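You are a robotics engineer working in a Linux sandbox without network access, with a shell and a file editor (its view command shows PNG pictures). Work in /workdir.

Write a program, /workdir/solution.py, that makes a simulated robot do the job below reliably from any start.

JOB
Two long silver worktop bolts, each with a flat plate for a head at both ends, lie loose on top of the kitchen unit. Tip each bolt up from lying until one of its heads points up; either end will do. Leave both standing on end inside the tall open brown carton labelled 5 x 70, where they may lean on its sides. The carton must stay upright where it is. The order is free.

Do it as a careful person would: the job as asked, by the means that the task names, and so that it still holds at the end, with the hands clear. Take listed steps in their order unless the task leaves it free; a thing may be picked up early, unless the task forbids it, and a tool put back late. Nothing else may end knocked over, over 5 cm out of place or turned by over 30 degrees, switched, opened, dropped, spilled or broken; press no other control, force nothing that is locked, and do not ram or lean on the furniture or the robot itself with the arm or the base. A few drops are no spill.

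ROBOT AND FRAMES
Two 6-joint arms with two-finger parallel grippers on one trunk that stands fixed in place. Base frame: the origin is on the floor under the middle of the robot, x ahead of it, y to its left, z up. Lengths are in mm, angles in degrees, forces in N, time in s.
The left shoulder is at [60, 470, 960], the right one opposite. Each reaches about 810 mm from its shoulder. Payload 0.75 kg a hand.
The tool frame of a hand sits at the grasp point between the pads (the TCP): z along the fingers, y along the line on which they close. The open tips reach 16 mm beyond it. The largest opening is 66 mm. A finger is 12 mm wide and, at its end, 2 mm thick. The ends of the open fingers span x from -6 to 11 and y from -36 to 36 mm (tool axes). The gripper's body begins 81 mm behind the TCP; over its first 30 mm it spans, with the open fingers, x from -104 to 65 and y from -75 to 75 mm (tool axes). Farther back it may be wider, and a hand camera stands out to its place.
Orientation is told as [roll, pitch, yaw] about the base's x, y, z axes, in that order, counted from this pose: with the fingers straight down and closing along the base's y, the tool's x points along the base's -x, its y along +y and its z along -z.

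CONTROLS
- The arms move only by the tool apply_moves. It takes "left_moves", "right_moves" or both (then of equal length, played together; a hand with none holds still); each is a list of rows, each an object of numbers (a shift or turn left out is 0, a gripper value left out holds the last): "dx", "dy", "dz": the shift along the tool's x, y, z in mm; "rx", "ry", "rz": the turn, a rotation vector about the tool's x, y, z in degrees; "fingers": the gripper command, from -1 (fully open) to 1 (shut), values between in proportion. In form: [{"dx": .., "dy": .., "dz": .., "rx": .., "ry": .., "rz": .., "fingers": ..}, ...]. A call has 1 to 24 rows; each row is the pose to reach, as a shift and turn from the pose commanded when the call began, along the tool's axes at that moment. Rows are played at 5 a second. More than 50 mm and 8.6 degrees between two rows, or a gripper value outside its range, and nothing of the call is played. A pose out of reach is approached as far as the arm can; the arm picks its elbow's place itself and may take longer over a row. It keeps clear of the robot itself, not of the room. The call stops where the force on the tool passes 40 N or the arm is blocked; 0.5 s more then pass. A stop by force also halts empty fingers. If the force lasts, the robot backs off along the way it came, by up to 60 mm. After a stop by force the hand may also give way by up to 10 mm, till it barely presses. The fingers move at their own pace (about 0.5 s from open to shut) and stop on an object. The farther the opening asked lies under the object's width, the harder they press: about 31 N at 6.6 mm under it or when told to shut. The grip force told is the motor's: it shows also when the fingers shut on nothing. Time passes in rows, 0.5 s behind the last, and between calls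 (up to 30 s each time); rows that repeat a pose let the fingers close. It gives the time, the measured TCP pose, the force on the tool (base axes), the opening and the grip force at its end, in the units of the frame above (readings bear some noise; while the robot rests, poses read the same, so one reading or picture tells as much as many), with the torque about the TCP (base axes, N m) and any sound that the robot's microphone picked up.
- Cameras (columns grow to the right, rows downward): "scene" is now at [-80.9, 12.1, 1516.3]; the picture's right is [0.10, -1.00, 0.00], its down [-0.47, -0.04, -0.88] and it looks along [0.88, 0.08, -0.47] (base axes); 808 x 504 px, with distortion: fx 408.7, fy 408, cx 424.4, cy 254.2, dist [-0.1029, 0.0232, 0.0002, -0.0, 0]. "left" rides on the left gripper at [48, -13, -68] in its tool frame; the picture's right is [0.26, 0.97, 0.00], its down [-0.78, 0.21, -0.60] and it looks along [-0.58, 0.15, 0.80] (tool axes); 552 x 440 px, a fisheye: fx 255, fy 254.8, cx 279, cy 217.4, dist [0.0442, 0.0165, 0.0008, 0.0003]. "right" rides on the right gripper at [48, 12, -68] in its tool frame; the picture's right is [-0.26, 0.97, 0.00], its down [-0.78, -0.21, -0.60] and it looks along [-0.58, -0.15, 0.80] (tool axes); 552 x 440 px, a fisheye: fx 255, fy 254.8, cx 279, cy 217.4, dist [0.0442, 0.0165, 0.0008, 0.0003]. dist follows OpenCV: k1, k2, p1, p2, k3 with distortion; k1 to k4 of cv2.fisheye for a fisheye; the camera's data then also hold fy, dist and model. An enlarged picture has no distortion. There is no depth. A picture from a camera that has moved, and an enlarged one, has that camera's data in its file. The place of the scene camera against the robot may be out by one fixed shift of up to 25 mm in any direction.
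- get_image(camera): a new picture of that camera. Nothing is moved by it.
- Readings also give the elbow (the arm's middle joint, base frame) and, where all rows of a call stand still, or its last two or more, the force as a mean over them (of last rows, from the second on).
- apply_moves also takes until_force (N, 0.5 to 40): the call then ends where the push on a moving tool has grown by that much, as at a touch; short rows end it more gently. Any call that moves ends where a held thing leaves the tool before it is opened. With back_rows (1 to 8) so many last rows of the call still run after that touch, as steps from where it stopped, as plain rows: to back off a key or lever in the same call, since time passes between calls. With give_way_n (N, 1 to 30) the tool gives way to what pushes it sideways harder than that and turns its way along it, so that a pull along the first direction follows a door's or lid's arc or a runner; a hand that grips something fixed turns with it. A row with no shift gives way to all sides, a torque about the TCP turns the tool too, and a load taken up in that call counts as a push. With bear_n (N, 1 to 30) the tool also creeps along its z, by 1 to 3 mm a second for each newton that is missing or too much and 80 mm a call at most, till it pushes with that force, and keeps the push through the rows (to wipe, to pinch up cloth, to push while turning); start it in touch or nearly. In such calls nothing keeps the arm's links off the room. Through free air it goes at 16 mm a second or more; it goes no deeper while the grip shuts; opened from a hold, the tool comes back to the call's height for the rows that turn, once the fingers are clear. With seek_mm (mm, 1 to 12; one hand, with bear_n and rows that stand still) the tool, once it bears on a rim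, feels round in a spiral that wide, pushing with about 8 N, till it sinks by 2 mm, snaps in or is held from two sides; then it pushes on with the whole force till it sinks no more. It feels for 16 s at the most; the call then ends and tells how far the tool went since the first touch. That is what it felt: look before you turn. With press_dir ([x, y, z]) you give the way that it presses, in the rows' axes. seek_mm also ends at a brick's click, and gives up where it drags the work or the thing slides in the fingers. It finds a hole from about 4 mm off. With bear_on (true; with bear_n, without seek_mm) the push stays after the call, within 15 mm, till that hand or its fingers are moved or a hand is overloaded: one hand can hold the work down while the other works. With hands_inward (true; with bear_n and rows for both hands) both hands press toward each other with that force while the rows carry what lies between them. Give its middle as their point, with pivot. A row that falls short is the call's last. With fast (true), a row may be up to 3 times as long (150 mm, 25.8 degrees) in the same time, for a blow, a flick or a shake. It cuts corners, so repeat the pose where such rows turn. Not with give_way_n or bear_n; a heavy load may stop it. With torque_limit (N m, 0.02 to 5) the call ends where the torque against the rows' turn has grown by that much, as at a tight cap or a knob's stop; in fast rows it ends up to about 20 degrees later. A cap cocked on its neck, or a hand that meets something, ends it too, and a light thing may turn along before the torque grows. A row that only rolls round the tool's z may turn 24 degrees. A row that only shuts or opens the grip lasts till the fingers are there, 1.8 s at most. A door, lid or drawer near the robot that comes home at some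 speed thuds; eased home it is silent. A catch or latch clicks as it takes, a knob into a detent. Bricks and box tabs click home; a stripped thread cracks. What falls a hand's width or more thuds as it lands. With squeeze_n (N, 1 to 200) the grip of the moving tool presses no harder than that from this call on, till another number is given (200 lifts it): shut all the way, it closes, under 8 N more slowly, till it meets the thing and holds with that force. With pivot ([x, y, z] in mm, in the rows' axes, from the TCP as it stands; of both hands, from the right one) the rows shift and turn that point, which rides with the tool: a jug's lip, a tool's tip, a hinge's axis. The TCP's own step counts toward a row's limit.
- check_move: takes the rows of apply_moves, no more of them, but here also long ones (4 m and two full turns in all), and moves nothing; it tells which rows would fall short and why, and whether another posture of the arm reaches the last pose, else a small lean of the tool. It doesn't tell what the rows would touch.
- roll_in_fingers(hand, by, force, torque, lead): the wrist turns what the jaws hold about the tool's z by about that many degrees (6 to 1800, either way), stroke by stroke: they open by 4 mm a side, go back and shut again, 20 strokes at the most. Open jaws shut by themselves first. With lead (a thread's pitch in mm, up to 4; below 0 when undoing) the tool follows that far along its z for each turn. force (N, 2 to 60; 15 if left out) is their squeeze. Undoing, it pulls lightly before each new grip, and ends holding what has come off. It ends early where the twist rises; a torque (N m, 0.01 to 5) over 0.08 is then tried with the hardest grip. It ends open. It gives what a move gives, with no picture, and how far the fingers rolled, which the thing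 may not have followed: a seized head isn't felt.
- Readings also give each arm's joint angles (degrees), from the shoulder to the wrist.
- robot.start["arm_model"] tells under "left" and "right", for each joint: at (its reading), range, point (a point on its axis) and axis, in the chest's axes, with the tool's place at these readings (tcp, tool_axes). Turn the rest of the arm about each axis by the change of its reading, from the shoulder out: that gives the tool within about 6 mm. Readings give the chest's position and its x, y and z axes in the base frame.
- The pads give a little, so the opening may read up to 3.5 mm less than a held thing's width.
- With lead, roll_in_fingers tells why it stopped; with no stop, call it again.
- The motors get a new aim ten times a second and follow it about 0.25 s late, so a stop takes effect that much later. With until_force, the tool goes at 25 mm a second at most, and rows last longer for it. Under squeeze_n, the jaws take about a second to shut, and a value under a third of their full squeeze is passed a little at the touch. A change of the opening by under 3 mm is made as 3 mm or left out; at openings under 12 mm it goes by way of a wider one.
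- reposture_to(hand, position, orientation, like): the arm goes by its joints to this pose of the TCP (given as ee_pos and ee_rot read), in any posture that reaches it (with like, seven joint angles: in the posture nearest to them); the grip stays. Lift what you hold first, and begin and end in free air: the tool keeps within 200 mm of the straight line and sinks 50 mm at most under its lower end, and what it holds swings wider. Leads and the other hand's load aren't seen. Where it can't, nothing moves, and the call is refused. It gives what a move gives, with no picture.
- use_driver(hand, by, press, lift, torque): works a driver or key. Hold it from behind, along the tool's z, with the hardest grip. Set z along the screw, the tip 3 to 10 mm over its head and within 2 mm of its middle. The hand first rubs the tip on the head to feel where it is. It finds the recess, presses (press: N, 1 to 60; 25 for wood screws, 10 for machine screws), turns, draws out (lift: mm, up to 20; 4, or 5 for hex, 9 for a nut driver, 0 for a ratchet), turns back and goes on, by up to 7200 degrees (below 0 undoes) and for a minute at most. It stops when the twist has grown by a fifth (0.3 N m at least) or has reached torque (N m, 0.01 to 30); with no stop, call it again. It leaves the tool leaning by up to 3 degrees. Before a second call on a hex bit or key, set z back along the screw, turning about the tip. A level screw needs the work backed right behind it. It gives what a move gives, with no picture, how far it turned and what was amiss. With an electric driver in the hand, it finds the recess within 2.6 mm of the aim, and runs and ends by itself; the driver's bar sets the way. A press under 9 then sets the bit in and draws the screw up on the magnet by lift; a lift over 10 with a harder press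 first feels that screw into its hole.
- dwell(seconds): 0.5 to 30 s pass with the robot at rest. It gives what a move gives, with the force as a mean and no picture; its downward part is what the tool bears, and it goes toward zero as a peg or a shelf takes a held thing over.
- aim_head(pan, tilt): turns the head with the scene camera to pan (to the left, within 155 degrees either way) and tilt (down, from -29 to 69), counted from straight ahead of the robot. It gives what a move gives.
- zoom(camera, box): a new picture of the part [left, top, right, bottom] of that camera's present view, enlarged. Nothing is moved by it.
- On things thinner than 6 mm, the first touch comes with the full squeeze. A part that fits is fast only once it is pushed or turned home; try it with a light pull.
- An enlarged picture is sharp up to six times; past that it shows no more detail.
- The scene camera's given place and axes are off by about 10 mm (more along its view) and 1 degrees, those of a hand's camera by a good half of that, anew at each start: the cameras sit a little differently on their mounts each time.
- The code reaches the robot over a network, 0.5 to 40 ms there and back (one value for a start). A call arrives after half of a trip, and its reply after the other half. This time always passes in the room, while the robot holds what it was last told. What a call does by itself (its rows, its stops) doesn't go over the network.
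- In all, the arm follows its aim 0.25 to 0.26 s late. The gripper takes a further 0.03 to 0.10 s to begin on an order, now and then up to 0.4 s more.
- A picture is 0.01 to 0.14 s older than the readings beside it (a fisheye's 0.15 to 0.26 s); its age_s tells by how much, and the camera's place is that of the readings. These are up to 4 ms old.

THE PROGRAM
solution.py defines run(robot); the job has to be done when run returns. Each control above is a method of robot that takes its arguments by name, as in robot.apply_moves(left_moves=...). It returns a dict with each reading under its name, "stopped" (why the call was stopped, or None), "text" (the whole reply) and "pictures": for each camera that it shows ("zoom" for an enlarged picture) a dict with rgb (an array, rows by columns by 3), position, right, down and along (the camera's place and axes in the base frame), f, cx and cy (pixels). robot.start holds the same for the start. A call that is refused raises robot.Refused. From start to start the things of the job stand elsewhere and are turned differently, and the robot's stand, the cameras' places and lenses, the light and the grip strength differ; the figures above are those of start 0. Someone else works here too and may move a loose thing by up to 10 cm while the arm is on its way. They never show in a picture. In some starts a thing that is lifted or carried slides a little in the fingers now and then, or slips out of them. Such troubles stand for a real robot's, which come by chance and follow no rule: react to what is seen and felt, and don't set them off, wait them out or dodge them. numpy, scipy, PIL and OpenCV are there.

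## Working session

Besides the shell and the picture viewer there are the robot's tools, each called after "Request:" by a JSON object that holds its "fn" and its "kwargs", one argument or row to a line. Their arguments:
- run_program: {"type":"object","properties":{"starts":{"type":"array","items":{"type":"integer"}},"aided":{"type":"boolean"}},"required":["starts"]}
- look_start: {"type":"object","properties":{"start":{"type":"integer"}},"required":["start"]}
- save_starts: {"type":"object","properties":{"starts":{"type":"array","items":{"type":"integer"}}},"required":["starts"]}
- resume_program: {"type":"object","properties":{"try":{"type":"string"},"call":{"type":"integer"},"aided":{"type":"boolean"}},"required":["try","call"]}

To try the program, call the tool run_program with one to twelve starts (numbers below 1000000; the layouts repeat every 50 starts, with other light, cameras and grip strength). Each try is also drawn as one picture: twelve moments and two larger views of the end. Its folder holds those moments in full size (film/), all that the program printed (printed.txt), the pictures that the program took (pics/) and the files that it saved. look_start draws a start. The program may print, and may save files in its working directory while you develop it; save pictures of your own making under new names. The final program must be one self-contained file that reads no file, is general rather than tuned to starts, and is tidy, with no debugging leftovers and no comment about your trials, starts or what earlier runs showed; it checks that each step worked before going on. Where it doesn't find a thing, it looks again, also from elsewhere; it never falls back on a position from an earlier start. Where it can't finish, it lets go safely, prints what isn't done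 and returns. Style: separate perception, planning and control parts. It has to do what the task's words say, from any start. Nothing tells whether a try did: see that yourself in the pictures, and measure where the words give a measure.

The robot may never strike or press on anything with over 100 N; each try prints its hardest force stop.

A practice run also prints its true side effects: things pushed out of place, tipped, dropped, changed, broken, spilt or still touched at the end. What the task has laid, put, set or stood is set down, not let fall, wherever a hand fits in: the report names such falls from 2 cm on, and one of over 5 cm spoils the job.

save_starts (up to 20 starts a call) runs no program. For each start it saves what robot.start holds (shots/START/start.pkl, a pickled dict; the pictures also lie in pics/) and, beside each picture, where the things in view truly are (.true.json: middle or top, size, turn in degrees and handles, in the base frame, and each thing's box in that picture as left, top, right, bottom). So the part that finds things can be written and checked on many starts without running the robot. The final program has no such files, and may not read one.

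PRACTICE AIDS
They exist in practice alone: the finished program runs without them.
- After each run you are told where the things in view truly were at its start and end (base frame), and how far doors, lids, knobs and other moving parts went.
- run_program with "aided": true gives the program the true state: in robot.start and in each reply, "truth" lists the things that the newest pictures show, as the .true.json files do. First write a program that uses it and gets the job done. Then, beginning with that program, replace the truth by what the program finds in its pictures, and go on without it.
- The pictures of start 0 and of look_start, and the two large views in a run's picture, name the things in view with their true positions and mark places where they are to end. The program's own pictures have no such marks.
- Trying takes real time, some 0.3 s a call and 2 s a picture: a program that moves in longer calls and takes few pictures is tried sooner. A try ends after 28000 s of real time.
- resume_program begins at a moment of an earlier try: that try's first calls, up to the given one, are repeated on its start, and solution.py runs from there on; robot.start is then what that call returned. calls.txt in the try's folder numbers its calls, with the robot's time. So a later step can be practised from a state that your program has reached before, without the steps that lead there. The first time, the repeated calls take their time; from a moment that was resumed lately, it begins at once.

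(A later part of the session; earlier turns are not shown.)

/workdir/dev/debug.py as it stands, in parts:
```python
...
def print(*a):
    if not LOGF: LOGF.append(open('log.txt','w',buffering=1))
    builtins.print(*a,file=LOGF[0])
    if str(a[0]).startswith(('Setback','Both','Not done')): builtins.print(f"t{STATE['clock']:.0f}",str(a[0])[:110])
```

```bash
cd /workdir && cat src/e_planning.py src/f_control.py
```

```text
# ======================================================================================
# Planning
# ======================================================================================

Pick = namedtuple("Pick", "worth arm bolt end grip")
Placing = namedtuple("Placing", "worth sight side beside above inside down away bolt")
Handover = namedtuple("Handover", "worth bolt grip")

BEST_LEAN = 25.0        # of a hand that takes a stub, outward along the bolt
TIP_HEIGHT = 3.0        # of the fingertips' corner over the surface that a stub lies on
SLANTS = np.array([0, 0.15, 0.3, 0.45])     # of a bolt as it enters the carton
ROUTE_ROOM = 35.0


def stub_grip(end, lean=BEST_LEAN, swing=0.0, roll=0.0):
    """The hand's pose in the bolt's frame for a pinch on the stub beyond one plate.

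    The hand leans outward with its camera toward the rod. Held so, a bolt can be stood on the
    carton's floor with the fingers still above the rim.
    """
    outward = end * X
    axes = rot(lean * np.cross(Z, outward)) @ np.column_stack([-outward, np.cross(Z, outward), -Z])
    length, low, high = FINGER[0][:3]
    corners = np.array([[low, 0, length], [high, 0, length]]) @ axes.T
    skew = GRIP_OPENING / 2 * abs(np.sin(np.radians(swing)))     # keeps both tips off the plate
    position = ((STUB + skew - corners[1] @ outward) * outward
                + (TIP_HEIGHT - PLATE_HALF[2] - corners[0, 2]) * Z)
    pinch = make_pose(stub_middle(end))
    turn = make_pose(axes=rot(roll * X) @ rot(swing * Z))
    return pinch @ turn @ inv(pinch) @ make_pose(position, axes)


def hangs_loose(held, end):
    """Whether a held bolt has swung far down toward the line of the fingers."""
    return angle_between(-end * held[:3, 0], Z) < 90 - BEST_LEAN - 20


def way_in(bolt, end, grip):
    """The hand's poses on its way to a grip: three to look from, and the grip itself."""
    hand = bolt @ grip
    outward = end * bolt[:3, 0]
    up = unit((hand[:3, 2] @ outward) * outward - hand[:3, 2])
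    steps = np.array([[110, -25], [45, 14], [18, 9], [0, 0]])
    return moved(hand, steps @ [up, outward])


def way_off(bolt, end, grip):
    """The pose of a hand that has let go of a stub and drawn back from it."""
    hand = bolt @ grip
    return moved(hand, 30 * end * bolt[:3, 0] - 40 * hand[:3, 2])


def way_up(bolt, end, grip):
    """The hand's poses as it lifts a bolt and draws it back along its rod."""
    return moved(bolt @ grip, np.array([[25, 4], [70, 25]]) @ [Z, end * bolt[:3, 0]])


def clearance(shape, poses, things):
    """How far a shape, at each of its poses, stays from things (pairs of shape and pose)."""
    least = np.full(poses.shape[:-2], 500.0)
    for other, place in things:
        between = inv(place) @ poses
        least = np.minimum(least, other.distance(carry(between, shape.corners)).min(-1))
        least = np.minimum(least, shape.distance(carry(inv(between), other.wire)).min(-1))
    return least


def lowest(shape, poses):
    return carry(poses, shape.corners)[..., 2].min(-1)


def ease(value, least, ample):
    """0 where a value is ample, -1 where it is just enough, and no good at all below that."""
    share = np.minimum((value - least) / (ample - least), 1)
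    return np.where(share < 0, -np.inf, -(1 - share) ** 2)


def reach_ease(arm, paths, least):
    """How easily an arm follows each path (poses along the last axis) without a flip."""
    joints = arm.joints_for(paths)
    smooth = np.abs(np.diff(joints, axis=-2)).max((-1, -2)) < 70
    return ease(np.where(smooth, arm.model.margin(joints).min(-1), -1), least, 18)


def hanging_hand(held, end, foot, up, back):
    """Poses of a hand, come from the side back, whose bolt stands on foot and points along up."""
    top = end * held[:3, 0]
    behind = unit(top[2] * top - Z)
    back, up = np.broadcast_arrays(unit(back - (back * up).sum(-1, keepdims=True) * up), up)
    axes = np.stack([back, np.cross(up, back), up], -1) @ [behind, np.cross(top, behind), top]
    return make_pose(foot - axes @ (held[:3, 3] - BOLT_HALF * top), axes)


class Planner:
    """Chooses grips, meeting places and ways, given what is known of the things on the unit."""

    def __init__(self, arms):
        self.arms = arms
        self.carton, self.head_eyes = None, None
        self.lying, self.standing = [], []
        self.jams = []          # where a bolt would not go down

    @property
    def table(self):
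        return self.carton[2, 3]

    def other(self, arm):
        return next(other for other in self.arms if other is not arm)

    def things(self, but=None):
        bolts = [(BOLT, pose) for pose in self.lying + self.standing if pose is not but]
        return [(CARTON, self.carton)] + bolts

    def next_pick(self, tried):
        """The best way to take up one of the lying bolts, shunning what failed before."""
        picks, onward = [], {}
        for bolt, arm, end in itertools.product(self.lying, self.arms, (1, -1)):
            flat = np.degrees(np.arctan2(-bolt[2, 1], bolt[2, 2]))
            ways = np.array(list(itertools.product((25, 20, 15), (0, -9, 9), (0, -7, 7))))
            grips = np.array([stub_grip(end, lean, swing, flat + roll) for lean, swing, roll in ways])
            paths = np.array([np.vstack([way_in(bolt, end, g), way_up(bolt, end, g)]) for g in grips])
            room = clearance(HAND, paths, self.things(but=bolt))
            worth = (reach_ease(arm, paths, 4) + ease(room.min(-1), 8, 35) + ease(room[:, 0], 20, 50)
                     - np.abs(ways - [BEST_LEAN, 0, 0]) @ [0.03, 0.04, 0.06])
            for index in np.flatnonzero(np.isfinite(worth)):
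                key = (arm.side, end, ways[index, 0])
                if key not in onward:
                    onward[key] = self.onward_worth(arm, inv(stub_grip(end, key[2])), end)
                pick = Pick(0, arm, bolt, end, grips[index])
                again = sum(np.less(gap(bolt @ pick.grip, pose), (15, 4)).all() for pose in tried)
                picks.append(pick._replace(worth=worth[index] + onward[key] - 0.3 * again))
        return max(picks, key=lambda pick: pick.worth, default=None)

    def onward_worth(self, arm, held, end):
        return max(self.placing(arm, held, end).worth, self.worth_by_other(arm, end), -9)

    def worth_by_other(self, arm, end):
        """What it is worth to pass the bolt to the other hand and let that place it."""
        return self.placing(self.other(arm), inv(stub_grip(-end)), -end).worth - 1.0

    def room_to_walls(self, bolts):
        """How far those parts of bolts that are down in the carton stay from its walls."""
        corners = carry(inv(self.carton) @ bolts, BOLT.corners)
        walls = (CARTON_HALF - CARD - np.abs(corners[..., :2])).min(-1)
        return np.where(corners[..., 2] < CARTON_HEIGHT + 8, walls, 500).min(-1)

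    def room_to_standing(self, bolts):
        return clearance(BOLT, bolts, [(BOLT, pose) for pose in self.standing])

    def placing(self, arm, held, end, least=7.0, side=None):
        """The best way into the carton for a held bolt, from any side or from near this one.

        The bolt goes in where the mouth is freest, leaning toward the hand if the reach needs
        it, and is set down tipped a little toward a corner, where it then comes to rest.
        """
        best = Placing(-np.inf, *[None] * 8)
        for side in np.arange(0, 360, 10.0) if side is None else side + np.arange(-20, 21, 10.0):
            back = level(side)

            def hand(foot, up):
                return hanging_hand(held, end, carry(self.carton, foot.reshape(-1, 3)).reshape(
                    foot.shape), unit(up @ self.carton[:3, :3].T), back)

            if arm.model.margin(arm.joints_for(hand(CARD * Z, Z))) < -25:
                continue
            spot = self.freest_spot(hand, held)
            for foot, up in self.resting_places(hand, back, held):
                paths = self.ways_down(hand, back, spot, foot, up)
                worth = (reach_ease(arm, paths, least) - 0.04 * (foot[2] - CARD) - 0.6 * SLANTS
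                         - 0.3 * (angle_between(back, -X) < 25))
                if worth.max() <= best.worth:
                    continue
                sight = np.median(self.sight(arm, paths[:, :2], held, self.head_eyes), -1).min(1)
                worth += self.room_ease(paths, held) - np.maximum(0.7 - sight, 0)
                if worth.max() > best.worth:
                    path = paths[worth.argmax()]
                    best = Placing(worth.max(), sight[worth.argmax()], side, path[0], path[1],
                                   path[2:4], path[4:7], path[7], path[6] @ held)
        return best

    def sight(self, arm, hands, held, eyes):
        """For each pose of a hand and each eye: the share of the held bolt that the eye sees."""
        rod = carry(hands @ held, np.outer(np.linspace(-0.93, 0.93, 15), BOLT_HALF * X))
        rod, eyes = np.broadcast_arrays(rod[..., None, :, :], eyes[:, None])
        hidden = np.zeros(rod.shape[:-1], bool)
        for shape, pose in arm.body(hands) + [(CARTON, self.carton)]:
            back = inv(pose)[..., None, :, :]
            hidden |= shape.hides(carry(back, rod), carry(back, eyes), 3)
        return 1 - hidden.mean(-1)

    def freest_spot(self, hand, held):
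        """Where in the mouth the lower plate has the most room (the carton's frame)."""
        spots = np.array(list(itertools.product(range(-21, 22, 7), range(-14, 15, 7), [110.0])))
        bolts = hand(spots + np.linspace(-12, 24, 7)[:, None, None] * Z, Z) @ held
        room = np.minimum(self.room_to_walls(bolts), self.room_to_standing(bolts)).min(0)
        return spots[np.argmax(room - 0.02 * np.hypot(*spots.T[:2]))] * [1, 1, 0]

    def resting_places(self, hand, back, held):
        """For places by the long walls: a foot, as low as the rim lets the hand go, and a rod.

        The first bolt goes to a corner, which leaves the most room for the second.
        """
        half = np.abs((inv(self.carton) @ hand(0 * Z, Z) @ held)[:3, :3]) @ PLATE_HALF
        shares, slants = ((-1, -0.5, 0, 0.5, 1), (0, 0.09)) if self.standing else ((-1, 1), [0])
        for *place, slant in itertools.product(shares, (-1, 1), [0], slants):
            tipped = np.multiply(place, [4, 11, 0])
            foot = place * (np.r_[CARTON_HALF - CARD, 0] - half - 4.5) - tipped
            feet = foot + np.outer(CARD + np.arange(0, 13, 1.5), Z)
            up = Z + tipped / 135 + slant * back @ self.carton[:3, :3]
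            free = clearance(HAND, hand(feet, up), self.things()) > 1.5
            if free.any():
                yield feet[free.argmax()], up

    def ways_down(self, hand, back, spot, foot, up):
        """For each slant: the hand beside, above and in the carton, down, and away again."""
        slanted = Z + SLANTS[:, None, None] * (back @ self.carton[:3, :3])
        feet = spot + (CARTON_HEIGHT - 15) * Z + np.array([[42], [8], [-25]]) * slanted
        entry = hand(feet, slanted)
        shares = np.array([[1], [2], [3]]) / 3
        down = hand(feet[:, 2:] + shares * (foot - feet[:, 2:]), slanted + shares * (up - slanted))
        return np.concatenate([moved(entry[:, :1], 85 * back + 8 * Z), entry, down,
                               moved(down[:, 2:], 45 * back + 30 * Z)], 1)

    def room_ease(self, paths, held):
        """How easily the hand and its bolt pass the carton and a bolt that stands in it."""
        bolts = paths[:, 1:7] @ held
        walls = self.room_to_walls(bolts)
        hand = clearance(HAND, np.delete(paths, 6, 1), self.things()).min(1)
        flap = clearance(HAND, paths, [(FLAP, self.carton)]).min(1)
        worth = (ease(walls[:, :3].min(1), -2, 10) + ease(walls[:, 3:].min(1), -4, 4)
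                 + ease(hand, 3, 12) + ease(flap, 3, 15))
        if self.standing and np.isfinite(worth).any():
            steps = np.linspace(bolts[:, :-1], bolts[:, 1:], 7)     # thin plates slip between few
            worth += 1.5 * ease(self.room_to_standing(steps).min((0, 2)), -4, 8)
        return worth - sum(gap(bolts[0, -1], jam)[0] < 10 for jam in self.jams)

    def handover(self, giver, held, end):
        """Where to hold a bolt, low over the unit, so that the other hand can take its far end."""
        taker, grip = self.other(giver), stub_grip(-end)
        toward_giver = 90 * np.sign(giver.model.shoulder[1])
        places = list(itertools.product((-90, -45, 0), range(-150, 151, 50), (90, 150, 210, 270)))
        places = np.array(places) + [self.carton[0, 3], 0, self.table]
        turns = [rot((toward_giver + 90 - 90 * end + yaw) * Z) @ rot(tilt * Y)
                 for yaw in (-30, 0, 30) for tilt in (-15, 0, 15)]
        axes = np.array([rot(-roll * np.sign(turn[1, 0]) * turn[:, 0]) @ turn
                         for turn in turns for roll in (0, 25, 50, 75)])
        bolts = make_pose(places[:, None], axes).reshape(-1, 4, 4)
        taking = bolts[:, None] @ way_in(np.eye(4), -end, grip)
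        giving = bolts[:, None] @ np.array([inv(held), way_off(np.eye(4), end, inv(held))])
        worth = (reach_ease(taker, taking, 5) + reach_ease(giver, giving, 5)
                 + (bolts[:, 0, 3] - self.carton[0, 3]) / 150 - (bolts[:, 2, 3] - self.table) / 400)
        order = np.argsort(-worth)[:400]
        hands = np.concatenate([taking[order], giving[order]], 1)
        room = np.minimum(self.room_for(HAND, hands).min(1), self.room_for(BOLT, bolts[order]))
        worth = worth[order] + ease(room, 30, 60)
        return Handover(worth.max(), bolts[order[worth.argmax()]], grip)

    def laying(self, arm, held, end, places):
        """The hand's way down with a bolt, however it hangs, to where a bolt has lain; or None.

        The bolt's free end touches first, and the hand then sinks in an arc round that end.
        """
        best = -np.inf, None
        for place, turn, along in itertools.product(places, (0, 180), (0, -20, 20)):
            bolt = make_pose(np.r_[place[:2, 3], self.table + PLATE_HALF[1]] + along * place[:3, 0],
                             rot((heading(place[:3, 0]) + turn) * Z))
            hand, outward = bolt @ stub_grip(end), end * bolt[:3, 0]
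            sag = np.arcsin(np.clip(end * (hand @ held)[2, 0], 0, 1)) * np.linspace(1, 0, 6)
            arc = moved(hand, 1.8 * BOLT_HALF * np.c_[np.sin(sag), np.cos(sag) - 1] @ [Z, outward])
            path = np.vstack([moved(arc[:1], 50 * Z), arc, moved(arc[-1:], 70 * Z + 20 * outward)])
            room = min(clearance(HAND, path, self.things()).min(), clearance(BOLT, bolt, self.things()))
            worth = reach_ease(arm, path, 2) + ease(room, 10, 35) - abs(along) / 100
            if worth > best[0]:
                best = worth, path
        return best[1]

    def lookout(self, arm, lens, tried):
        """The pose from which a hand's camera best sees into the carton, and what it is worth.

        Standpoints near those that were tried count for less.
        """
        spots = np.array([far * unit(level(side) * slope + Z) for far in (160, 210, 260)
                          for slope in (0.15, 0.4, 0.8) for side in range(0, 360, 30)])
        eyes = carry(self.carton, spots + CARTON_HEIGHT * Z)
        x, y, z = spots.T
        worth = (-np.hypot(x, y + 20) / z - z / 400 - 0.5 * (y > 0.12 * z)
                 - sum(np.linalg.norm(eyes - eye, axis=1) < 45 for eye in tried))
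        rim = box_corners([*-CARTON_HALF, 100], [*CARTON_HALF, CARTON_HEIGHT])
        return self.camera_pose(arm, lens, eyes, worth, carry(self.carton, rim))

    def watch_post(self, arm, lens, held, plan):
        """The pose from which a hand's camera best sees the other hand put its bolt in."""
        placer, hands = self.other(arm), np.array([plan.beside, plan.above, *plan.down, plan.away])
        spots = np.array([far * level(side) + rise * Z for far in (240, 320, 400, 480)
                          for rise in (190, 260, 330) for side in range(0, 360, 15)])
        eyes = self.carton[:3, 3] + spots
        worth = (ease(self.sight(placer, hands[:2], held, eyes).min(0), 0.45, 0.85)
                 - np.linalg.norm(spots, axis=1) / 600)
        scene = np.vstack([carry(self.carton, MOUTH.corners), *carry(hands[:2] @ held, BOLT.corners[:16:4])])
        bodies = [part for hand in hands[[0, 1, -2, -1]] for part in placer.body(hand)]
        return self.camera_pose(arm, lens, eyes, worth, scene, bodies)

    def camera_pose(self, arm, lens, eyes, worths, target, bodies=()):
        """The best pose of a hand that has its camera at one of these eyes, with target in view.

        The lens is the camera's view in the tool frame. Bodies are given a wide berth.
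        """
        toward = heading(self.carton[:3, 3] - arm.model.shoulder)
        angles = itertools.product(toward + np.arange(-30, 31, 30), (110, 130, 150), range(-150, 151, 30))
        axes = Rotation.from_euler("ZYZ", list(angles), degrees=True).as_matrix()
        poses = make_pose(eyes[:, None] - axes @ lens.eye, axes).reshape(-1, 4, 4)
        joints = arm.joints_for(poses)
        worth = (worths.repeat(len(axes)) + ease(arm.model.margin(joints), 5, 15)
                 - np.abs(joints - arm.aim).max(1) / 600)
        poses, worth = poses[np.argsort(-worth)[:6000]], -np.sort(-worth)[:6000]
        local = carry(inv(poses), target)
        seen = lens.inside(lens.project(local), 35) & lens.unblocked(local)
        worth += ease(seen.mean(1), 0.7, 1)
        poses, worth = poses[np.argsort(-worth)[:400]], -np.sort(-worth)[:400]
        worth += (ease(self.room_for(OPEN_HAND, poses), 25, 45)
                  + ease(clearance(OPEN_HAND, poses, bodies), 50, 90))
        return worth.max(), poses[worth.argmax()]

    def room_for(self, shape, poses, more=()):
        return np.minimum(clearance(shape, poses, self.things() + list(more)),
                          lowest(shape, poses) - self.table + 15)

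    def route(self, arm, goal, held=None, more=()):
        """Joint angles to pass through on the way to goal, clear of the things and the unit."""
        more = [*self.other(arm).body(), *more]
        detours = itertools.product((0, -20, 20), (0, -15, -30, -45), (0, -20, 20), [0], (0, -35), [0])
        best = -np.inf, None
        for detour in sorted(detours, key=np.linalg.norm):
            stations = arm.aim + np.outer([0, 0.2, 0.8, 1], goal - arm.aim)
            stations[1:3] = np.clip(stations[1:3] + detour, arm.model.low + 3, arm.model.high - 3)
            path = np.vstack([np.linspace(a, b, 14) for a, b in zip(stations, stations[1:])])
            forearms, hands = (moved(link, arm.shift) for link in arm.model.links(path))
            rooms = [self.room_for(OPEN_HAND if held is None else HAND, hands, more),
                     clearance(FOREARM, forearms, [(CARTON, self.carton)]) - 10,
                     *([] if held is None else [self.room_for(BOLT, hands @ held, more)])]
            spare = min((room - min(ROUTE_ROOM, room[0] - 2, room[-1] - 2)).min() for room in rooms)
            spare = min(spare, arm.model.margin(path[1:-1]).min() + 3)
            if spare > best[0]:
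                best = spare, stations[1:]
            if spare >= 0:
                break
        if best[0] < -15:
            raise Setback(f"the {arm.side} arm has no clear way")
        return best[1]


# ======================================================================================
# Control
# ======================================================================================

TOOL_DOWN = np.diag([-1.0, 1.0, -1.0])
JOINT_FRICTION = np.array([0.17, 0.9, 0.5, 0.25, 0.25, 0.25])   # the lead that gets a joint going
JOINT_SAG = np.array([0.0, -0.7, 0.15, 0.0, 0.0, 0.0])          # the lead that bears its weight


class Arm:
    """One soft arm. Its pose is what it reads, put right by what the cameras last saw."""

    def __init__(self, robot, side):
        self.robot, self.side = robot, side
        self.model = Kinematics(robot.start, side)
        self.shift, self.twist = np.zeros(3), np.zeros(3)
        self.trim = np.zeros(6)
        self.fingers = -1.0
        self.note(robot.start)
        self.command, self.aim, self.home = self.reading, self.joints, self.joints

    def note(self, reply):
        axes = Rotation.from_euler("xyz", reply[f"{self.side}_ee_rot"], degrees=True).as_matrix()
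        self.reading = make_pose(reply[f"{self.side}_ee_pos"], axes @ TOOL_DOWN)
        self.opening = reply[f"{self.side}_grip_width"]

    @property
    def joints(self):
        return self.model.joints(self.reading)

    @property
    def pose(self):
        return moved(self.reading, self.shift, self.twist)

    def correct(self, pose):
        """Take it that the hand truly is at this pose."""
        self.shift, self.twist = np.split(offset(pose, self.reading), 2)

    def joints_for(self, poses):
        return self.model.joints(moved(poses, -self.shift, -self.twist))

    def body(self, poses=None):
        """The hand and the forearm (pairs of shape and pose): now, or with the hand at poses."""
        hand, poses = (hand_shape(self.opening), self.pose) if poses is None else (HAND, poses)
        forearms = self.model.links(self.joints_for(poses))[0]
        return [(hand, poses), (FOREARM, moved(forearms, self.shift))]

    def play(self, commands):
        """Send command poses as rows, split so that none is too long."""
        poses = []
        for last, pose in zip([self.command] + commands, commands):
            parts = int(max(np.divide(gap(pose, last), (48, 8.3)))) + 1
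            poses += [blend(last, pose, (k + 1) / parts) for k in range(parts)]
        for first in range(0, len(poses), 24):
            steps = inv(self.command) @ np.array(poses[first:first + 24])
            rows = [dict(zip(("dx", "dy", "dz", "rx", "ry", "rz", "fingers"),
                             map(float, (*step[:3, 3], *rotvec(step[:3, :3]), self.fingers))))
                    for step in steps]
            reply = self.robot.apply_moves(**{f"{self.side}_moves": rows})
            self.note(reply)
            if reply["stopped"] or "out of reach" in reply["text"]:
                print("   t", reply["clock"], self.reading[:3, 3], "" if reply["stopped"] else [l for l in reply["text"].splitlines() if "reach" in l]) #DBG
                self.command, self.aim = self.reading, self.joints
                raise Setback(f"the {self.side} arm stopped short: {reply['stopped'] or 'no reach'}")
            self.command = poses[first + len(rows) - 1]

    def follow(self, path):
        """Run through joint angles. Each joint's command leads by its friction, till it is there."""
        leads, lead = [], np.zeros(6)
        for step in np.diff([self.aim, *path], axis=0):
            lead = np.clip(lead + 8 * step, -JOINT_FRICTION, JOINT_FRICTION)
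            leads.append(lead)
        self.aim = path[-1]
        joints = np.vstack([np.add(path, leads), self.aim + lead, self.aim + lead, self.aim])
        self.play(list(self.model.pose(joints + self.trim + JOINT_SAG)))
        LOG.append((self.side, path, self.trim.copy(), lead, self.joints)) #DBG

    def swing(self, stations):
        """Go through these joint angles, all joints moving evenly from one to the next."""
        shares = np.linspace(0, 1, 100)[:, None]
        path = np.vstack([a + shares * (b - a) for a, b in zip([self.aim, *stations], stations)])
        poses = self.model.pose(path)
        efforts = [max(np.divide(gap(a, b), (28, 7))) for a, b in zip(poses, poses[1:])]
        done = np.cumsum([0] + efforts)
        marks = np.linspace(0, done[-1], int(done[-1]) + 2)[1:-1]
        self.follow([*path[np.searchsorted(done, marks)], path[-1]])

    def glide(self, *poses, step=15.0):
        """Go in straight lines through these poses, by so many millimetres a row."""
        path, start = [], moved(self.model.pose(self.aim), self.shift, self.twist)
        for pose in poses:
            rows = int(max(np.divide(gap(pose, start), (step, step / 3)))) + 1
            path += [blend(start, pose, (k + 1) / rows) for k in range(rows)]
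            start = pose
        path = self.joints_for(np.array(path))
        if np.abs(np.diff([self.aim, *path], axis=0)).max() > 60:
            raise Setback(f"the {self.side} wrist would have to flip")
        self.follow(path)

    def is_there(self, within):
        return np.less(gap(self.reading, self.model.pose(self.aim)), (within, 1.5)).all()

    def settle(self, within=1.5):
        """Trim the command till the arm reads what it aims at. A trim that fails is forgotten."""
        trim = self.trim
        for _ in range(3):
            if self.is_there(within):
                break
            goal, self.aim = self.aim, self.joints
            self.trim = self.trim + 0.5 * (goal - self.aim)
            self.follow([goal])
        if not self.is_there(3):
            self.trim = trim

    def relax(self):
        """Stop pressing on whatever the hand has met."""
        self.aim = self.joints
        self.follow([self.aim])

    def open_on_the_way(self, opening):
        self.fingers = 1 - 2 * opening / FULL_OPENING

    def grip(self, opening):
        self.open_on_the_way(opening)
        self.play([self.command] * 4)

    @property
    def pinches(self):
        """Whether the shut fingers have a rod between them."""
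        return self.fingers > 0.9 and ROD_RADIUS < self.opening < 3 * ROD_RADIUS
```

```bash
cd /workdir && cat src/h_job.py; cat build.sh; cat dev/ed.py; cat dev/brief.sh
```

```text
# ======================================================================================
# The job
# ======================================================================================

MOST_SETBACKS = 20
MOST_SEARCHES = 3       # for a bolt that is neither lying on the unit nor in the carton
MOST_TROUBLES = 4       # with one grip, after which the bolt is laid down and taken afresh
GOOD_SIGHT = 0.4        # the share of a held bolt that the head must see to guide it alone
PRESS = 2.5             # how far below the expected touch the fingertips are aimed

Hold = namedtuple("Hold", "arm end held passed troubles", defaults=(False, 0))


class Job:
    """Fetches the bolts one by one, checks every step, and starts afresh after a setback."""

    def __init__(self, robot):
        self.robot = robot
        self.arms = [Arm(robot, "left"), Arm(robot, "right")]
        self.cameras = Cameras(robot, self.arms)
        self.planner = Planner(self.arms)
        self.hold = None
        self.ways_out = {}      # for a hand in a tight place: the poses that lead out of it
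        self.places = []        # where bolts have lain
        self.failed_grips = []
        self.lookouts = []
        self.searches = 0

    def run(self):
        for _ in range(MOST_SETBACKS):
            try:
                if self.work():
                    print("Both bolts stand in the carton.")
                    return
                break
            except (Setback, self.robot.Refused) as setback:
                print(f"Setback: {setback}.")
                if self.hold:
                    self.hold = self.hold._replace(troubles=self.hold.troubles + 1)
                SETBACKS.append(setback) #DBG
                if len(SETBACKS) > 9: break #DBG
        self.give_up()

    def work(self):
        """Carry on from whatever state things are in. False if a bolt is nowhere to be found."""
        self.back_out()
        if self.hold:
            self.find_carton()
        while self.searches < MOST_SEARCHES:
            if self.hold:
                self.deliver()
                continue
            self.survey()
            if len(self.planner.standing) == BOLTS:
                return True
            if self.planner.lying:
                self.fetch()
            else:
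                self.searches += 1
        return False

    def give_up(self):
        """Lay down what is held, take the hands away, and say what is left undone."""
        for step in (self.back_out, self.lay_down, self.back_out, self.go_home):
            try:
                step()
            except (Setback, self.robot.Refused) as setback:
                print(f"Setback: {setback}.")
        print(f"Not done: {len(self.planner.standing)} of {BOLTS} bolts are seen standing in the carton"
              + ("; one is still held, as there is no safe place for it." if self.hold else "."))

    def holds(self, arm):
        return self.hold is not None and self.hold.arm is arm

    def back_out(self):
        """Leave any tight place the way that was noted for it, and see what is still held."""
        if self.hold and not self.hold.arm.pinches:
            print("The bolt has slipped out of the fingers.")
            self.hold = None
        while self.ways_out:
            arm, poses = self.ways_out.popitem()
            if not self.holds(arm) and arm.opening < GRIP_OPENING - 4:
                arm.grip(GRIP_OPENING)
            arm.glide(*poses)

    def travel(self, arm, pose=None, more=()):
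        """Swing an arm to a pose, or home."""
        arm.twist = np.zeros(3)
        goal = arm.home if pose is None else arm.joints_for(pose)
        if np.abs(goal - arm.aim).max() > 1:
            arm.swing(self.planner.route(arm, goal, self.hold.held if self.holds(arm) else None, more))

    def go_home(self):
        for arm in self.arms:
            self.travel(arm)

    def find_carton(self):
        planner = self.planner
        before = planner.carton
        carton = None if before is None else self.cameras.carton_still_at(before)
        if carton is None:
            self.go_home()
            carton = self.cameras.find_carton()
        planner.standing = [carton @ inv(before) @ pose for pose in planner.standing]
        planner.carton, planner.head_eyes = carton, self.cameras.head_eyes

    def survey(self):
        """Account for both bolts: on the unit or, failing that, in the carton."""
        planner = self.planner
        self.go_home()
        self.find_carton()
        planner.lying = self.cameras.find_lying_bolts(planner.carton, planner.lying,
                                                      BOLTS - len(planner.standing))
        if len(planner.lying) + len(planner.standing) < BOLTS:
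            self.look_inside()
            self.go_home()

    def look_inside(self):
        """Count the bolts in the carton with a hand's camera."""
        planner, lenses = self.planner, self.cameras.lenses
        worth, pose, arm = max((planner.lookout(arm, lenses[arm], self.lookouts) + (arm,)
                                for arm in self.arms if not self.holds(arm)),
                               key=lambda lookout: lookout[0])
        print("lookout", arm.side, round(worth, 2)) #DBG
        if worth == -np.inf:
            raise Setback("no hand can look into the carton")
        self.lookouts.append(carry(pose, lenses[arm].eye[None])[0])
        self.travel(planner.other(arm))
        arm.open_on_the_way(FULL_OPENING)
        self.travel(arm, pose)
        unaccounted = BOLTS - len(planner.lying) - bool(self.hold)
        seen = self.cameras.bolts_in_carton(arm, planner.carton, unaccounted)
        if seen or not self.hold:
            planner.standing = seen

    def fetch(self):
        """Take a lying bolt by a stub and lift it."""
        planner = self.planner
        pick = planner.next_pick(self.failed_grips)
        if pick is None:
            raise Setback("no bolt lies within reach")
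        _, arm, bolt, end, grip = pick
        print("pick", arm.side, end, round(pick.worth, 2), offset(grip, stub_grip(end))[3:]) #DBG
        self.failed_grips.append(bolt @ grip)
        self.approach(arm, bolt, end, grip, 45 if not arm.shift.any() else 22)
        if self.cameras.bolt_has_gone(bolt, planner.carton):
            arm.shift = planner.other(arm).shift.copy()
            raise Setback("the bolt has been moved")
        if not planner.other(arm).shift.any():
            planner.other(arm).shift = arm.shift.copy()
        self.pinch(arm, bolt, end, grip)
        planner.lying = [pose for pose in planner.lying if pose is not bolt]
        self.places.append(bolt)
        self.hold = Hold(arm, end, inv(arm.pose) @ bolt)
        self.ways_out.pop(arm)
        arm.glide(*way_up(bolt, end, grip), step=10)
        self.see_hold()
        self.failed_grips.pop()

    def approach(self, arm, bolt, end, grip, doubt, others=()):
        """Bring a hand to where it sees the whole bolt, and put its pose right by that."""
        arm.open_on_the_way(GRIP_OPENING)
        self.travel(arm, way_in(bolt, end, grip)[0], [(BOLT, bolt)])
        self.cameras.bolt_before_hand(arm, bolt, end, doubt, 8, others)

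    def pinch(self, arm, bolt, end, grip, giver=()):
        """Close in on a stub, looking again at each step, and shut the fingers on it.

        The bolt lies on the unit, unless the body of a giving arm is told.
        """
        def look():
            self.cameras.bolt_before_hand(arm, bolt, end, 6, 3, giver)

        far, near, close, there = way_in(bolt, end, grip)
        up = unit(np.cross(bolt[:3, 0], np.cross(-there[:3, 2], bolt[:3, 0])))
        outward = end * bolt[:3, 0]
        self.ways_out[arm] = [near, far]
        arm.glide(near)
        look()
        target = moved(there, -PRESS * up - 1.5 * outward)
        for _ in range(4):
            arm.glide(close, step=10)
            arm.settle()
            look()
            arm.glide(target, step=6)
            if giver:
                arm.settle()
            else:
                arm.relax()
            look()
            miss = arm.pose[:3, 3] - there[:3, 3]
            print("pinch miss: out, up, aside", np.round([miss @ outward, miss @ up, miss @ there[:3, 1]], 1)) #DBG
            if -4 < miss @ outward < 2 and -7 < miss @ up < 2 and abs(miss @ there[:3, 1]) < 4.5:
                arm.grip(0)
                print("opening", arm.opening) #DBG
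                if arm.pinches:
                    return
                arm.grip(GRIP_OPENING)
                miss = -4 * outward
            target = moved(target, -0.5 * miss)
        raise Setback("the fingers did not get hold of the stub")

    def see_hold(self):
        """Note how the bolt sits in the fingers."""
        arm, end, held = self.hold[:3]
        seen = self.cameras.bolt_in_hand(arm, held, end, [(CARTON, self.planner.carton)])
        print("held", offset(inv(seen), stub_grip(end))) #DBG
        self.hold = self.hold._replace(held=seen)

    def check_hold(self):
        """It is a setback if the bolt has slid or swung in the fingers."""
        before = self.hold
        self.see_hold()
        plates = [carry(hold.held, PLATE_X[hold.end] * X[None]) for hold in (before, self.hold)]
        if (np.linalg.norm(plates[1] - plates[0]) > 5
                or angle_between(before.held[:3, 0], self.hold.held[:3, 0]) > 12):
            raise Setback("the bolt has slid in the fingers")
        self.hold = before

    def deliver(self):
        """Take the held bolt one stage on: into the carton, to the other hand, or back down."""
        arm, end, held, passed, troubles = self.hold
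        plan = self.planner.placing(arm, held, end)
        by_other = -np.inf if passed else self.planner.worth_by_other(arm, end)
        print("deliver", arm.side, round(plan.worth, 2), round(by_other, 2)) #DBG
        if troubles >= MOST_TROUBLES or hangs_loose(held, end) or max(plan.worth, by_other) == -np.inf:
            self.lay_down()
            raise Setback("the bolt had to be laid down again")
        if plan.worth < by_other:
            self.hand_over()
        else:
            self.place(plan)

    def lay_down(self):
        """Lay the held bolt back on the unit."""
        if not self.hold:
            return
        arm, end, held = self.hold[:3]
        path = self.planner.laying(arm, held, end, self.places)
        if path is None:
            raise Setback("there is no place to lay the bolt down")
        self.travel(self.planner.other(arm))
        self.travel(arm, path[0])
        arm.glide(*path[1:-1], step=10)
        self.let_go(path[-1])

    def let_go(self, away):
        arm, self.hold = self.hold.arm, None
        self.ways_out = {arm: [away]}
        arm.relax()
        self.back_out()

    def hand_over(self):
        """Pass the bolt to the other hand, which takes the stub at its free end."""
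        giver, end, held = self.hold[:3]
        taker = self.planner.other(giver)
        self.travel(taker)
        worth, bolt, grip = self.planner.handover(giver, held, end)
        if worth == -np.inf:
            self.hold = self.hold._replace(passed=True)
            raise Setback("the hands find no place to meet")
        self.travel(giver, bolt @ inv(held))
        giver.settle()
        self.check_hold()
        bolt = giver.pose @ held
        others = giver.body()
        self.approach(taker, bolt, -end, grip, 25, others)
        self.pinch(taker, bolt, -end, grip, others)
        self.hold = Hold(taker, -end, inv(taker.pose) @ bolt, passed=True)
        self.ways_out = {giver: [way_off(bolt, end, inv(held))]}
        self.back_out()
        self.travel(giver, None, [(BOLT, bolt)])
        self.see_hold()

    def post_watcher(self, plan):
        """Bring the free hand to where its camera sees the placing. None if it can't get there."""
        arm, planner = self.hold.arm, self.planner
        watcher = planner.other(arm)
        worth, pose = planner.watch_post(watcher, self.cameras.lenses[watcher], self.hold.held, plan)
        print("watch post", round(worth, 2), pose[:3, 3]) #DBG
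        if worth == -np.inf:
            return None
        watcher.open_on_the_way(FULL_OPENING)
        self.travel(watcher, pose, [(BOLT, arm.pose @ self.hold.held)])
        self.cameras.carton_before_hand(watcher, planner.carton, arm.body())
        return watcher

    def gauge(self, watcher, shift, turn):
        """Put the arm's pose right by where its bolt is seen. False if it isn't seen."""
        arm, end, held = self.hold[:3]
        carton = self.planner.carton
        seen = self.cameras.bolt_over_carton(arm, held, end, carton, shift, turn, watcher)
        if seen is not None:
            arm.correct(seen @ inv(held))
            truth_check(self.planner.carton, seen) #DBG
        return seen is not None

    def check_and_gauge(self, watcher, shift, turn):
        self.check_hold()
        if not self.gauge(watcher, shift, turn):
            raise Setback("the held bolt is not to be seen over the carton")

    def foot_miss(self, goal):
        """How far the held bolt's foot is from where it would be with the hand at goal."""
        arm, end, held = self.hold[:3]
        print("   foot miss", ((arm.pose - goal) @ held @ np.r_[-end * BOLT_HALF * X, 1])[:3]) #DBG
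        return ((arm.pose - goal) @ held @ np.r_[-end * BOLT_HALF * X, 1])[:3]

    def place(self, plan):
        """Lower the held bolt into the carton, stand it on the floor and let go."""
        arm, end, held = self.hold[:3]
        planner = self.planner
        self.travel(planner.other(arm))
        self.travel(arm, plan.beside)
        hard_to_see = plan.sight < GOOD_SIGHT or self.hold.troubles > 1
        watcher = self.post_watcher(plan) if hard_to_see else None
        self.check_and_gauge(watcher, 25, 8)
        plan = planner.placing(arm, held, end, 1, plan.side)
        if plan.worth == -np.inf:
            raise Setback("the carton is out of reach after all")
        print("placing", round(plan.worth, 2), "sight", round(plan.sight, 2), "side", plan.side, "foot", carry(inv(planner.carton) @ plan.bolt, -end * BOLT_HALF * X[None]), "up", end * (inv(planner.carton) @ plan.bolt)[:3, 0] * 135) #DBG
        arm.glide(plan.beside)
        arm.settle(3)
        self.ways_out[arm] = [plan.beside]
        for _ in range(4):
            arm.glide(plan.above)
            arm.settle()
            self.check_and_gauge(watcher, 8, 2)
            if np.linalg.norm(self.foot_miss(plan.above)[:2]) < 3:
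                break
        self.ways_out[arm] = [plan.inside[0], plan.above, plan.beside]
        arm.glide(*plan.inside, step=7)
        self.gauge(watcher, 8, 2)
        self.foot_miss(plan.inside[-1]) #DBG
        self.ways_out[arm].insert(0, plan.inside[1])
        arm.glide(*plan.down, step=8)
        self.gauge(watcher, 5, 1)
        if 3 < self.foot_miss(plan.down[-1])[2] < 9:
            arm.glide(plan.down[-1], step=5)
            arm.settle()
        if self.foot_miss(plan.down[-1])[2] > 6:
            planner.jams.append(plan.bolt)
            self.back_out()
            self.look_inside()
            raise Setback("the bolt does not get down to the carton's floor")
        planner.standing.append(arm.pose @ held)
        self.let_go(plan.away)
        self.lookouts = []
        expected = len(planner.standing)
        for _ in range(3):
            self.look_inside()
            if len(planner.standing) >= expected:
                return
            print("Setback: DEBUG count fell short") #DBG
        raise Setback("the bolt is not to be seen in the carton")


def run(robot):
    robot = Spy(robot) #DBG
    try: #DBG
        return Job(robot).run() #DBG
    finally: #DBG
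        dump(robot) #DBG
    Job(robot).run()
#!/bin/sh
# debug build (default) or final build
cd /workdir
if [ "$1" = final ]; then cat src/*.py | grep -v '#DBG$' > solution.py; else cat src/*.py dev/debug.py > solution.py; fi
python -m py_compile solution.py && rm -rf __pycache__
def sub(f,a,b):
    f='/workdir/src/'+f; s=open(f).read(); assert s.count(a)==1,(f,s.count(a),a); open(f,'w').write(s.replace(a,b))
def between(f,a,b,new):
    """replace from the start of a up to (not including) b"""
    f='/workdir/src/'+f; s=open(f).read(); assert s.count(a)==1,(f,s.count(a),a); i=s.index(a); j=len(s) if b is None else s.index(b,i+len(a)); open(f,'w').write(s[:i]+new+s[j:])
#!/bin/sh
# brief.sh run s1 s2 ...
r=$1; shift
for s in "$@"; do echo "== $s"; grep  'pick\|pinch\|Setback\|deliver\|placing\|support\|foot miss\|slipped' /workdir/runs/${r}_start$s/log.txt | cut -c1-100 | tr '\n' ';' | sed 's/pinch miss: out, up, aside/pm/g; s/foot miss/fm/g; s/  */ /g; s/pick/\npick/g; s/\[ /[/g; s/ \]/]/g'; echo; done
```

```bash
cd /workdir && cat dev/debug.py && python - <<'E'
import json,glob
for s in range(0,30):
    t=json.load(open(f'/workdir/shots/{s}/pics/000_scene.true.json')) if glob.glob(f'/workdir/shots/{s}/pics/000_scene.true.json') else None
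    if t is None: 
        print(s, glob.glob(f'/workdir/shots/{s}/*')); break
    if s==0: print(json.dumps(t)[:1500])
E
```

```text
import pickle, time
np.set_printoptions(precision=1,suppress=True,linewidth=170)
LOG=[]; NOTES=[]; SETBACKS=[]; STATE={}
class Spy:
    def __init__(s,robot): s.r=robot; s.start=robot.start; s.Refused=robot.Refused; STATE['n']=0; STATE['truth']=robot.start.get('truth'); STATE['spy']=s; STATE['clock']=0
    def __getattr__(s,name):
        def call(**kw):
            r=getattr(s.r,name)(**kw); STATE['n']+=1
            if r.get('truth'): STATE['truth']=r['truth']
            if 'clock' in r: STATE['clock']=r['clock']
            return r
        return call
def pack(v): return dict(jpg=cv2.imencode('.png',v.rgb)[1],pose=v.pose.copy(),focal=v.focal,centre=v.centre,lens=v.lens,fisheye=v.fisheye,blockers=[(sh.solids,p,g) for sh,p,g in v.blockers])
def note(tag,fit,views,shape,prior=None):
    print(f"#{len(NOTES)} c{STATE['n']} t{STATE['clock']:.0f} {tag}",'none' if not fit else f'{fit.score:.2f} n{fit.count}',offset(fit.pose,prior) if fit and prior is not None else '')
    NOTES.append(dict(tag=tag,pose=fit and fit.pose,score=fit and fit.score,prior=prior,views=[pack(v) for v in views],shape='BOLT' if shape is BOLT else 'CARTON',truth=STATE['truth']))
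def truth_check(carton,pose):
    th=STATE['truth']
    if not th: return
    c=[t for t in th if 'box' in t['name']]; bs=[t for t in th if 'bolt' in t['name']]
    if not c or not bs: return
    c=c[0]; R=rot(c['yaw']*Z); C=make_pose(np.array([*c['centre'][:2],945.])-4*R[:,1],R); P=C@inv(carton)@pose
    b=min(bs,key=lambda t:np.linalg.norm(t['centre']-P[:3,3]))
    print('   vs truth: centre',P[:3,3]-b['centre'],'tilt',round(np.degrees(np.arcsin(abs(P[2,0]))),1),b['tilt'])
def dump(robot): pickle.dump(dict(notes=NOTES,log=LOG,truth=robot.start.get('truth')),open('data.pkl','wb'))
import builtins
LOGF=[]
def print(*a):
    if not LOGF: LOGF.append(open('log.txt','w',buffering=1))
    builtins.print(*a,file=LOGF[0])
    if str(a[0]).startswith(('Setback','Both','Not done')): builtins.print(f"t{STATE['clock']:.0f}",str(a[0])[:110])
{"time_s": 0.0, "things": [{"name": "worktop bolt", "centre": [463.0, -225.0, 953.0], "size": [150.0, 30.0, 16.0], "yaw": 76.0, "tilt": 0, "foot_top_z": [945.0, 961.0], "box": [540, 375, 627, 411]}, {"name": "open box of five by seventy screws", "centre": [487.0, 10.0, 1047.0], "size": [80.0, 68.0, 205.0], "yaw": 133.0, "tilt": 0, "foot_top_z": [945.0, 1150.0], "box": [427, 290, 491, 397]}, {"name": "worktop bolt", "centre": [502.0, 154.0, 953.0], "size": [150.0, 30.0, 16.0], "yaw": -103.0, "tilt": 0, "foot_top_z": [945.0, 961.0], "box": [347, 350, 418, 380]}, {"name": "brass screw", "centre": [470.0, -339.0, 949.0], "size": [35.0, 8.0, 8.0], "yaw": -90.0, "tilt": 0, "foot_top_z": [945.0, 953.0], "box": [632, 390, 651, 396]}]}
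```

View /workdir/start0/pics/000_scene.png

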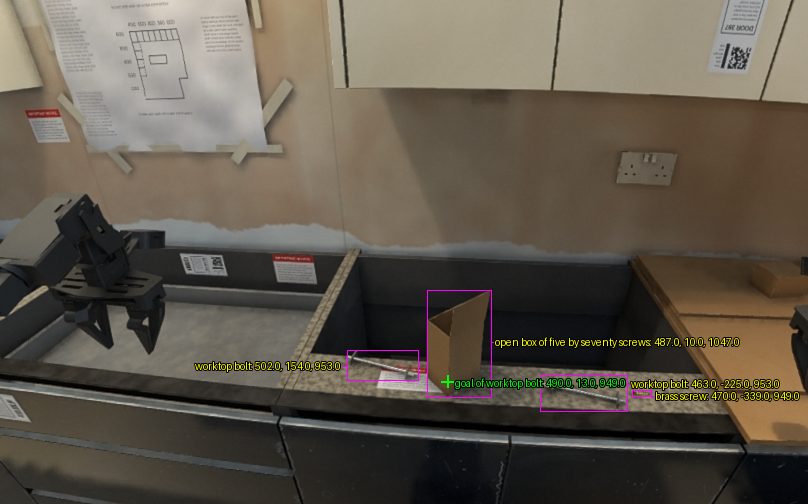

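```bash
cd /workdir && python - <<'E'
import json,glob,numpy as np
for s in range(0,30):
    t=json.load(open(f'/workdir/shots/{s}/pics/000_scene.true.json'))['things']
    b=[x for x in t if 'bolt' in x['name']]; c=[x for x in t if 'box' in x['name']]; o=[x for x in t if 'bolt' not in x['name'] and 'box' not in x['name']]
    line=f"{s:2d} C{c[0]['centre'][:2]} {c[0]['yaw']:5.0f} | "
    for x in b: line+=f"B{x['centre'][:2]} {x['yaw']:5.0f} | "
    for x in o:
        d=[]
        for y in b:
            u=np.array([np.cos(np.radians(y['yaw'])),np.sin(np.radians(y['yaw']))])
            for e in (-1,1): d.append(np.linalg.norm(np.array(y['centre'][:2])+70*e*u-x['centre'][:2]))
        line+=f"{x['name'][:8]} {x['centre'][:2]} d={min(d):.0f} "
    print(line)
E
```

```text
 0 C[487.0, 10.0]   133 | B[463.0, -225.0]    76 | B[502.0, 154.0]  -103 | brass sc [470.0, -339.0] d=52 
 1 C[398.0, -148.0]   -75 | B[399.0, -346.0]   -98 | B[377.0, 32.0]    87 | brass sc [370.0, -485.0] d=72 hob unit [467.0, 642.0] d=547 
 2 C[375.0, -191.0]   -65 | B[390.0, -356.0]    86 | B[358.0, 7.0]    83 | brass sc [370.0, -521.0] d=96 hob unit [467.0, 642.0] d=574 
 3 C[373.0, 48.0]   159 | B[377.0, -164.0]    47 | B[367.0, 189.0]  -127 | brass sc [370.0, -316.0] d=109 
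 4 C[434.0, -32.0]   -69 | B[404.0, -184.0]   104 | B[386.0, 159.0]    90 | brass sc [420.0, -331.0] d=79 hob unit [517.0, 642.0] d=433 
 5 C[438.0, -136.0]  -127 | B[450.0, -324.0]    74 | B[429.0, 82.0]   -82 | brass sc [420.0, -457.0] d=67 hob unit [517.0, 592.0] d=451 
 6 C[396.0, -72.0]   115 | B[357.0, -222.0]   103 | B[338.0, 70.0]   -89 | brass sc [370.0, -447.0] d=157 hob unit [467.0, 642.0] d=519 
 7 C[474.0, -1.0]    87 | B[459.0, -184.0]   102 | B[495.0, 168.0]   102 | brass sc [470.0, -312.0] d=60 
 8 C[416.0, 22.0]   -90 | B[432.0, -193.0]   -53 | B[445.0, 184.0]    79 | brass sc [420.0, -401.0] d=161 
 9 C[444.0, -105.0]  -111 | B[425.0, -268.0]   -55 | B[436.0, 107.0]   129 | brass sc [420.0, -371.0] d=64 hob unit [517.0, 592.0] d=448 
10 C[382.0, 11.0]    44 | B[367.0, -161.0]   -55 | B[385.0, 169.0]  -121 | brass sc [370.0, -317.0] d=105 
11 C[391.0, -232.0]   143 | B[380.0, -382.0]   -86 | B[401.0, -24.0]    74 | brass sc [370.0, -515.0] d=65 hob unit [467.0, 642.0] d=601 
12 C[432.0, 42.0]    34 | B[440.0, -186.0]  -109 | B[421.0, 207.0]   115 | brass sc [420.0, -386.0] d=134 
13 C[413.0, 33.0]   -63 | B[428.0, -118.0]    98 | B[419.0, 225.0]    76 | 
14 C[413.0, -37.0]   114 | B[448.0, -198.0]    96 | B[429.0, 107.0]    52 | brass sc [420.0, -342.0] d=82 
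15 C[373.0, 15.0]   -61 | B[405.0, -221.0]    89 | B[362.0, 158.0]    69 | brass sc [370.0, -316.0] d=42 hob unit [467.0, 642.0] d=426 
16 C[445.0, 49.0]   -90 | B[416.0, -109.0]   118 | B[407.0, 311.0]    75 | brass sc [420.0, -301.0] d=133 
17 C[373.0, -200.0]   179 | B[369.0, -414.0]    94 | B[363.0, -72.0]   121 | brass sc [370.0, -552.0] d=68 hob unit [467.0, 592.0] d=620 
18 C[429.0, 25.0]   157 | B[435.0, -144.0]  -129 | B[404.0, 271.0]    79 | brass sc [420.0, -299.0] d=105 
19 C[438.0, 54.0]   -40 | B[460.0, -139.0]   -83 | B[422.0, 199.0]    56 | brass sc [420.0, -271.0] d=79 
20 C[449.0, -41.0]  -103 | B[406.0, -217.0]   111 | B[438.0, 195.0]  -117 | brass sc [420.0, -383.0] d=101 
21 C[429.0, -47.0]  -154 | B[446.0, -239.0]    70 | B[435.0, 97.0]   -54 | brass sc [420.0, -456.0] d=151 hob unit [517.0, 592.0] d=455 
22 C[399.0, 28.0]    -4 | B[393.0, -107.0]  -121 | B[378.0, 183.0]  -106 | brass sc [370.0, -322.0] d=156 
23 C[385.0, -9.0]  -121 | B[405.0, -221.0]    85 | B[356.0, 165.0]    84 | brass sc [370.0, -340.0] d=57 
24 C[392.0, -176.0]    30 | B[391.0, -323.0]   -66 | B[360.0, 18.0]   -68 | brass sc [370.0, -519.0] d=141 hob unit [467.0, 642.0] d=575 
25 C[386.0, 10.0]   -25 | B[340.0, -184.0]   -87 | B[379.0, 166.0]    37 | brass sc [370.0, -317.0] d=68 hob unit [467.0, 642.0] d=435 
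26 C[409.0, 21.0]   174 | B[447.0, -127.0]   -99 | B[438.0, 149.0]    80 | brass sc [420.0, -326.0] d=131 
27 C[442.0, -183.0]  -154 | B[452.0, -351.0]   -97 | B[412.0, 37.0]   -60 | brass sc [420.0, -529.0] d=111 hob unit [517.0, 642.0] d=562 
28 C[513.0, 8.0]   -83 | B[525.0, -162.0]  -127 | B[538.0, 235.0]  -119 | brass sc [520.0, -331.0] d=119 
29 C[371.0, -152.0]    97 | B[383.0, -322.0]  -132 | B[369.0, -8.0]   -65 | brass sc [370.0, -523.0] d=153 hob unit [467.0, 592.0] d=552 
```

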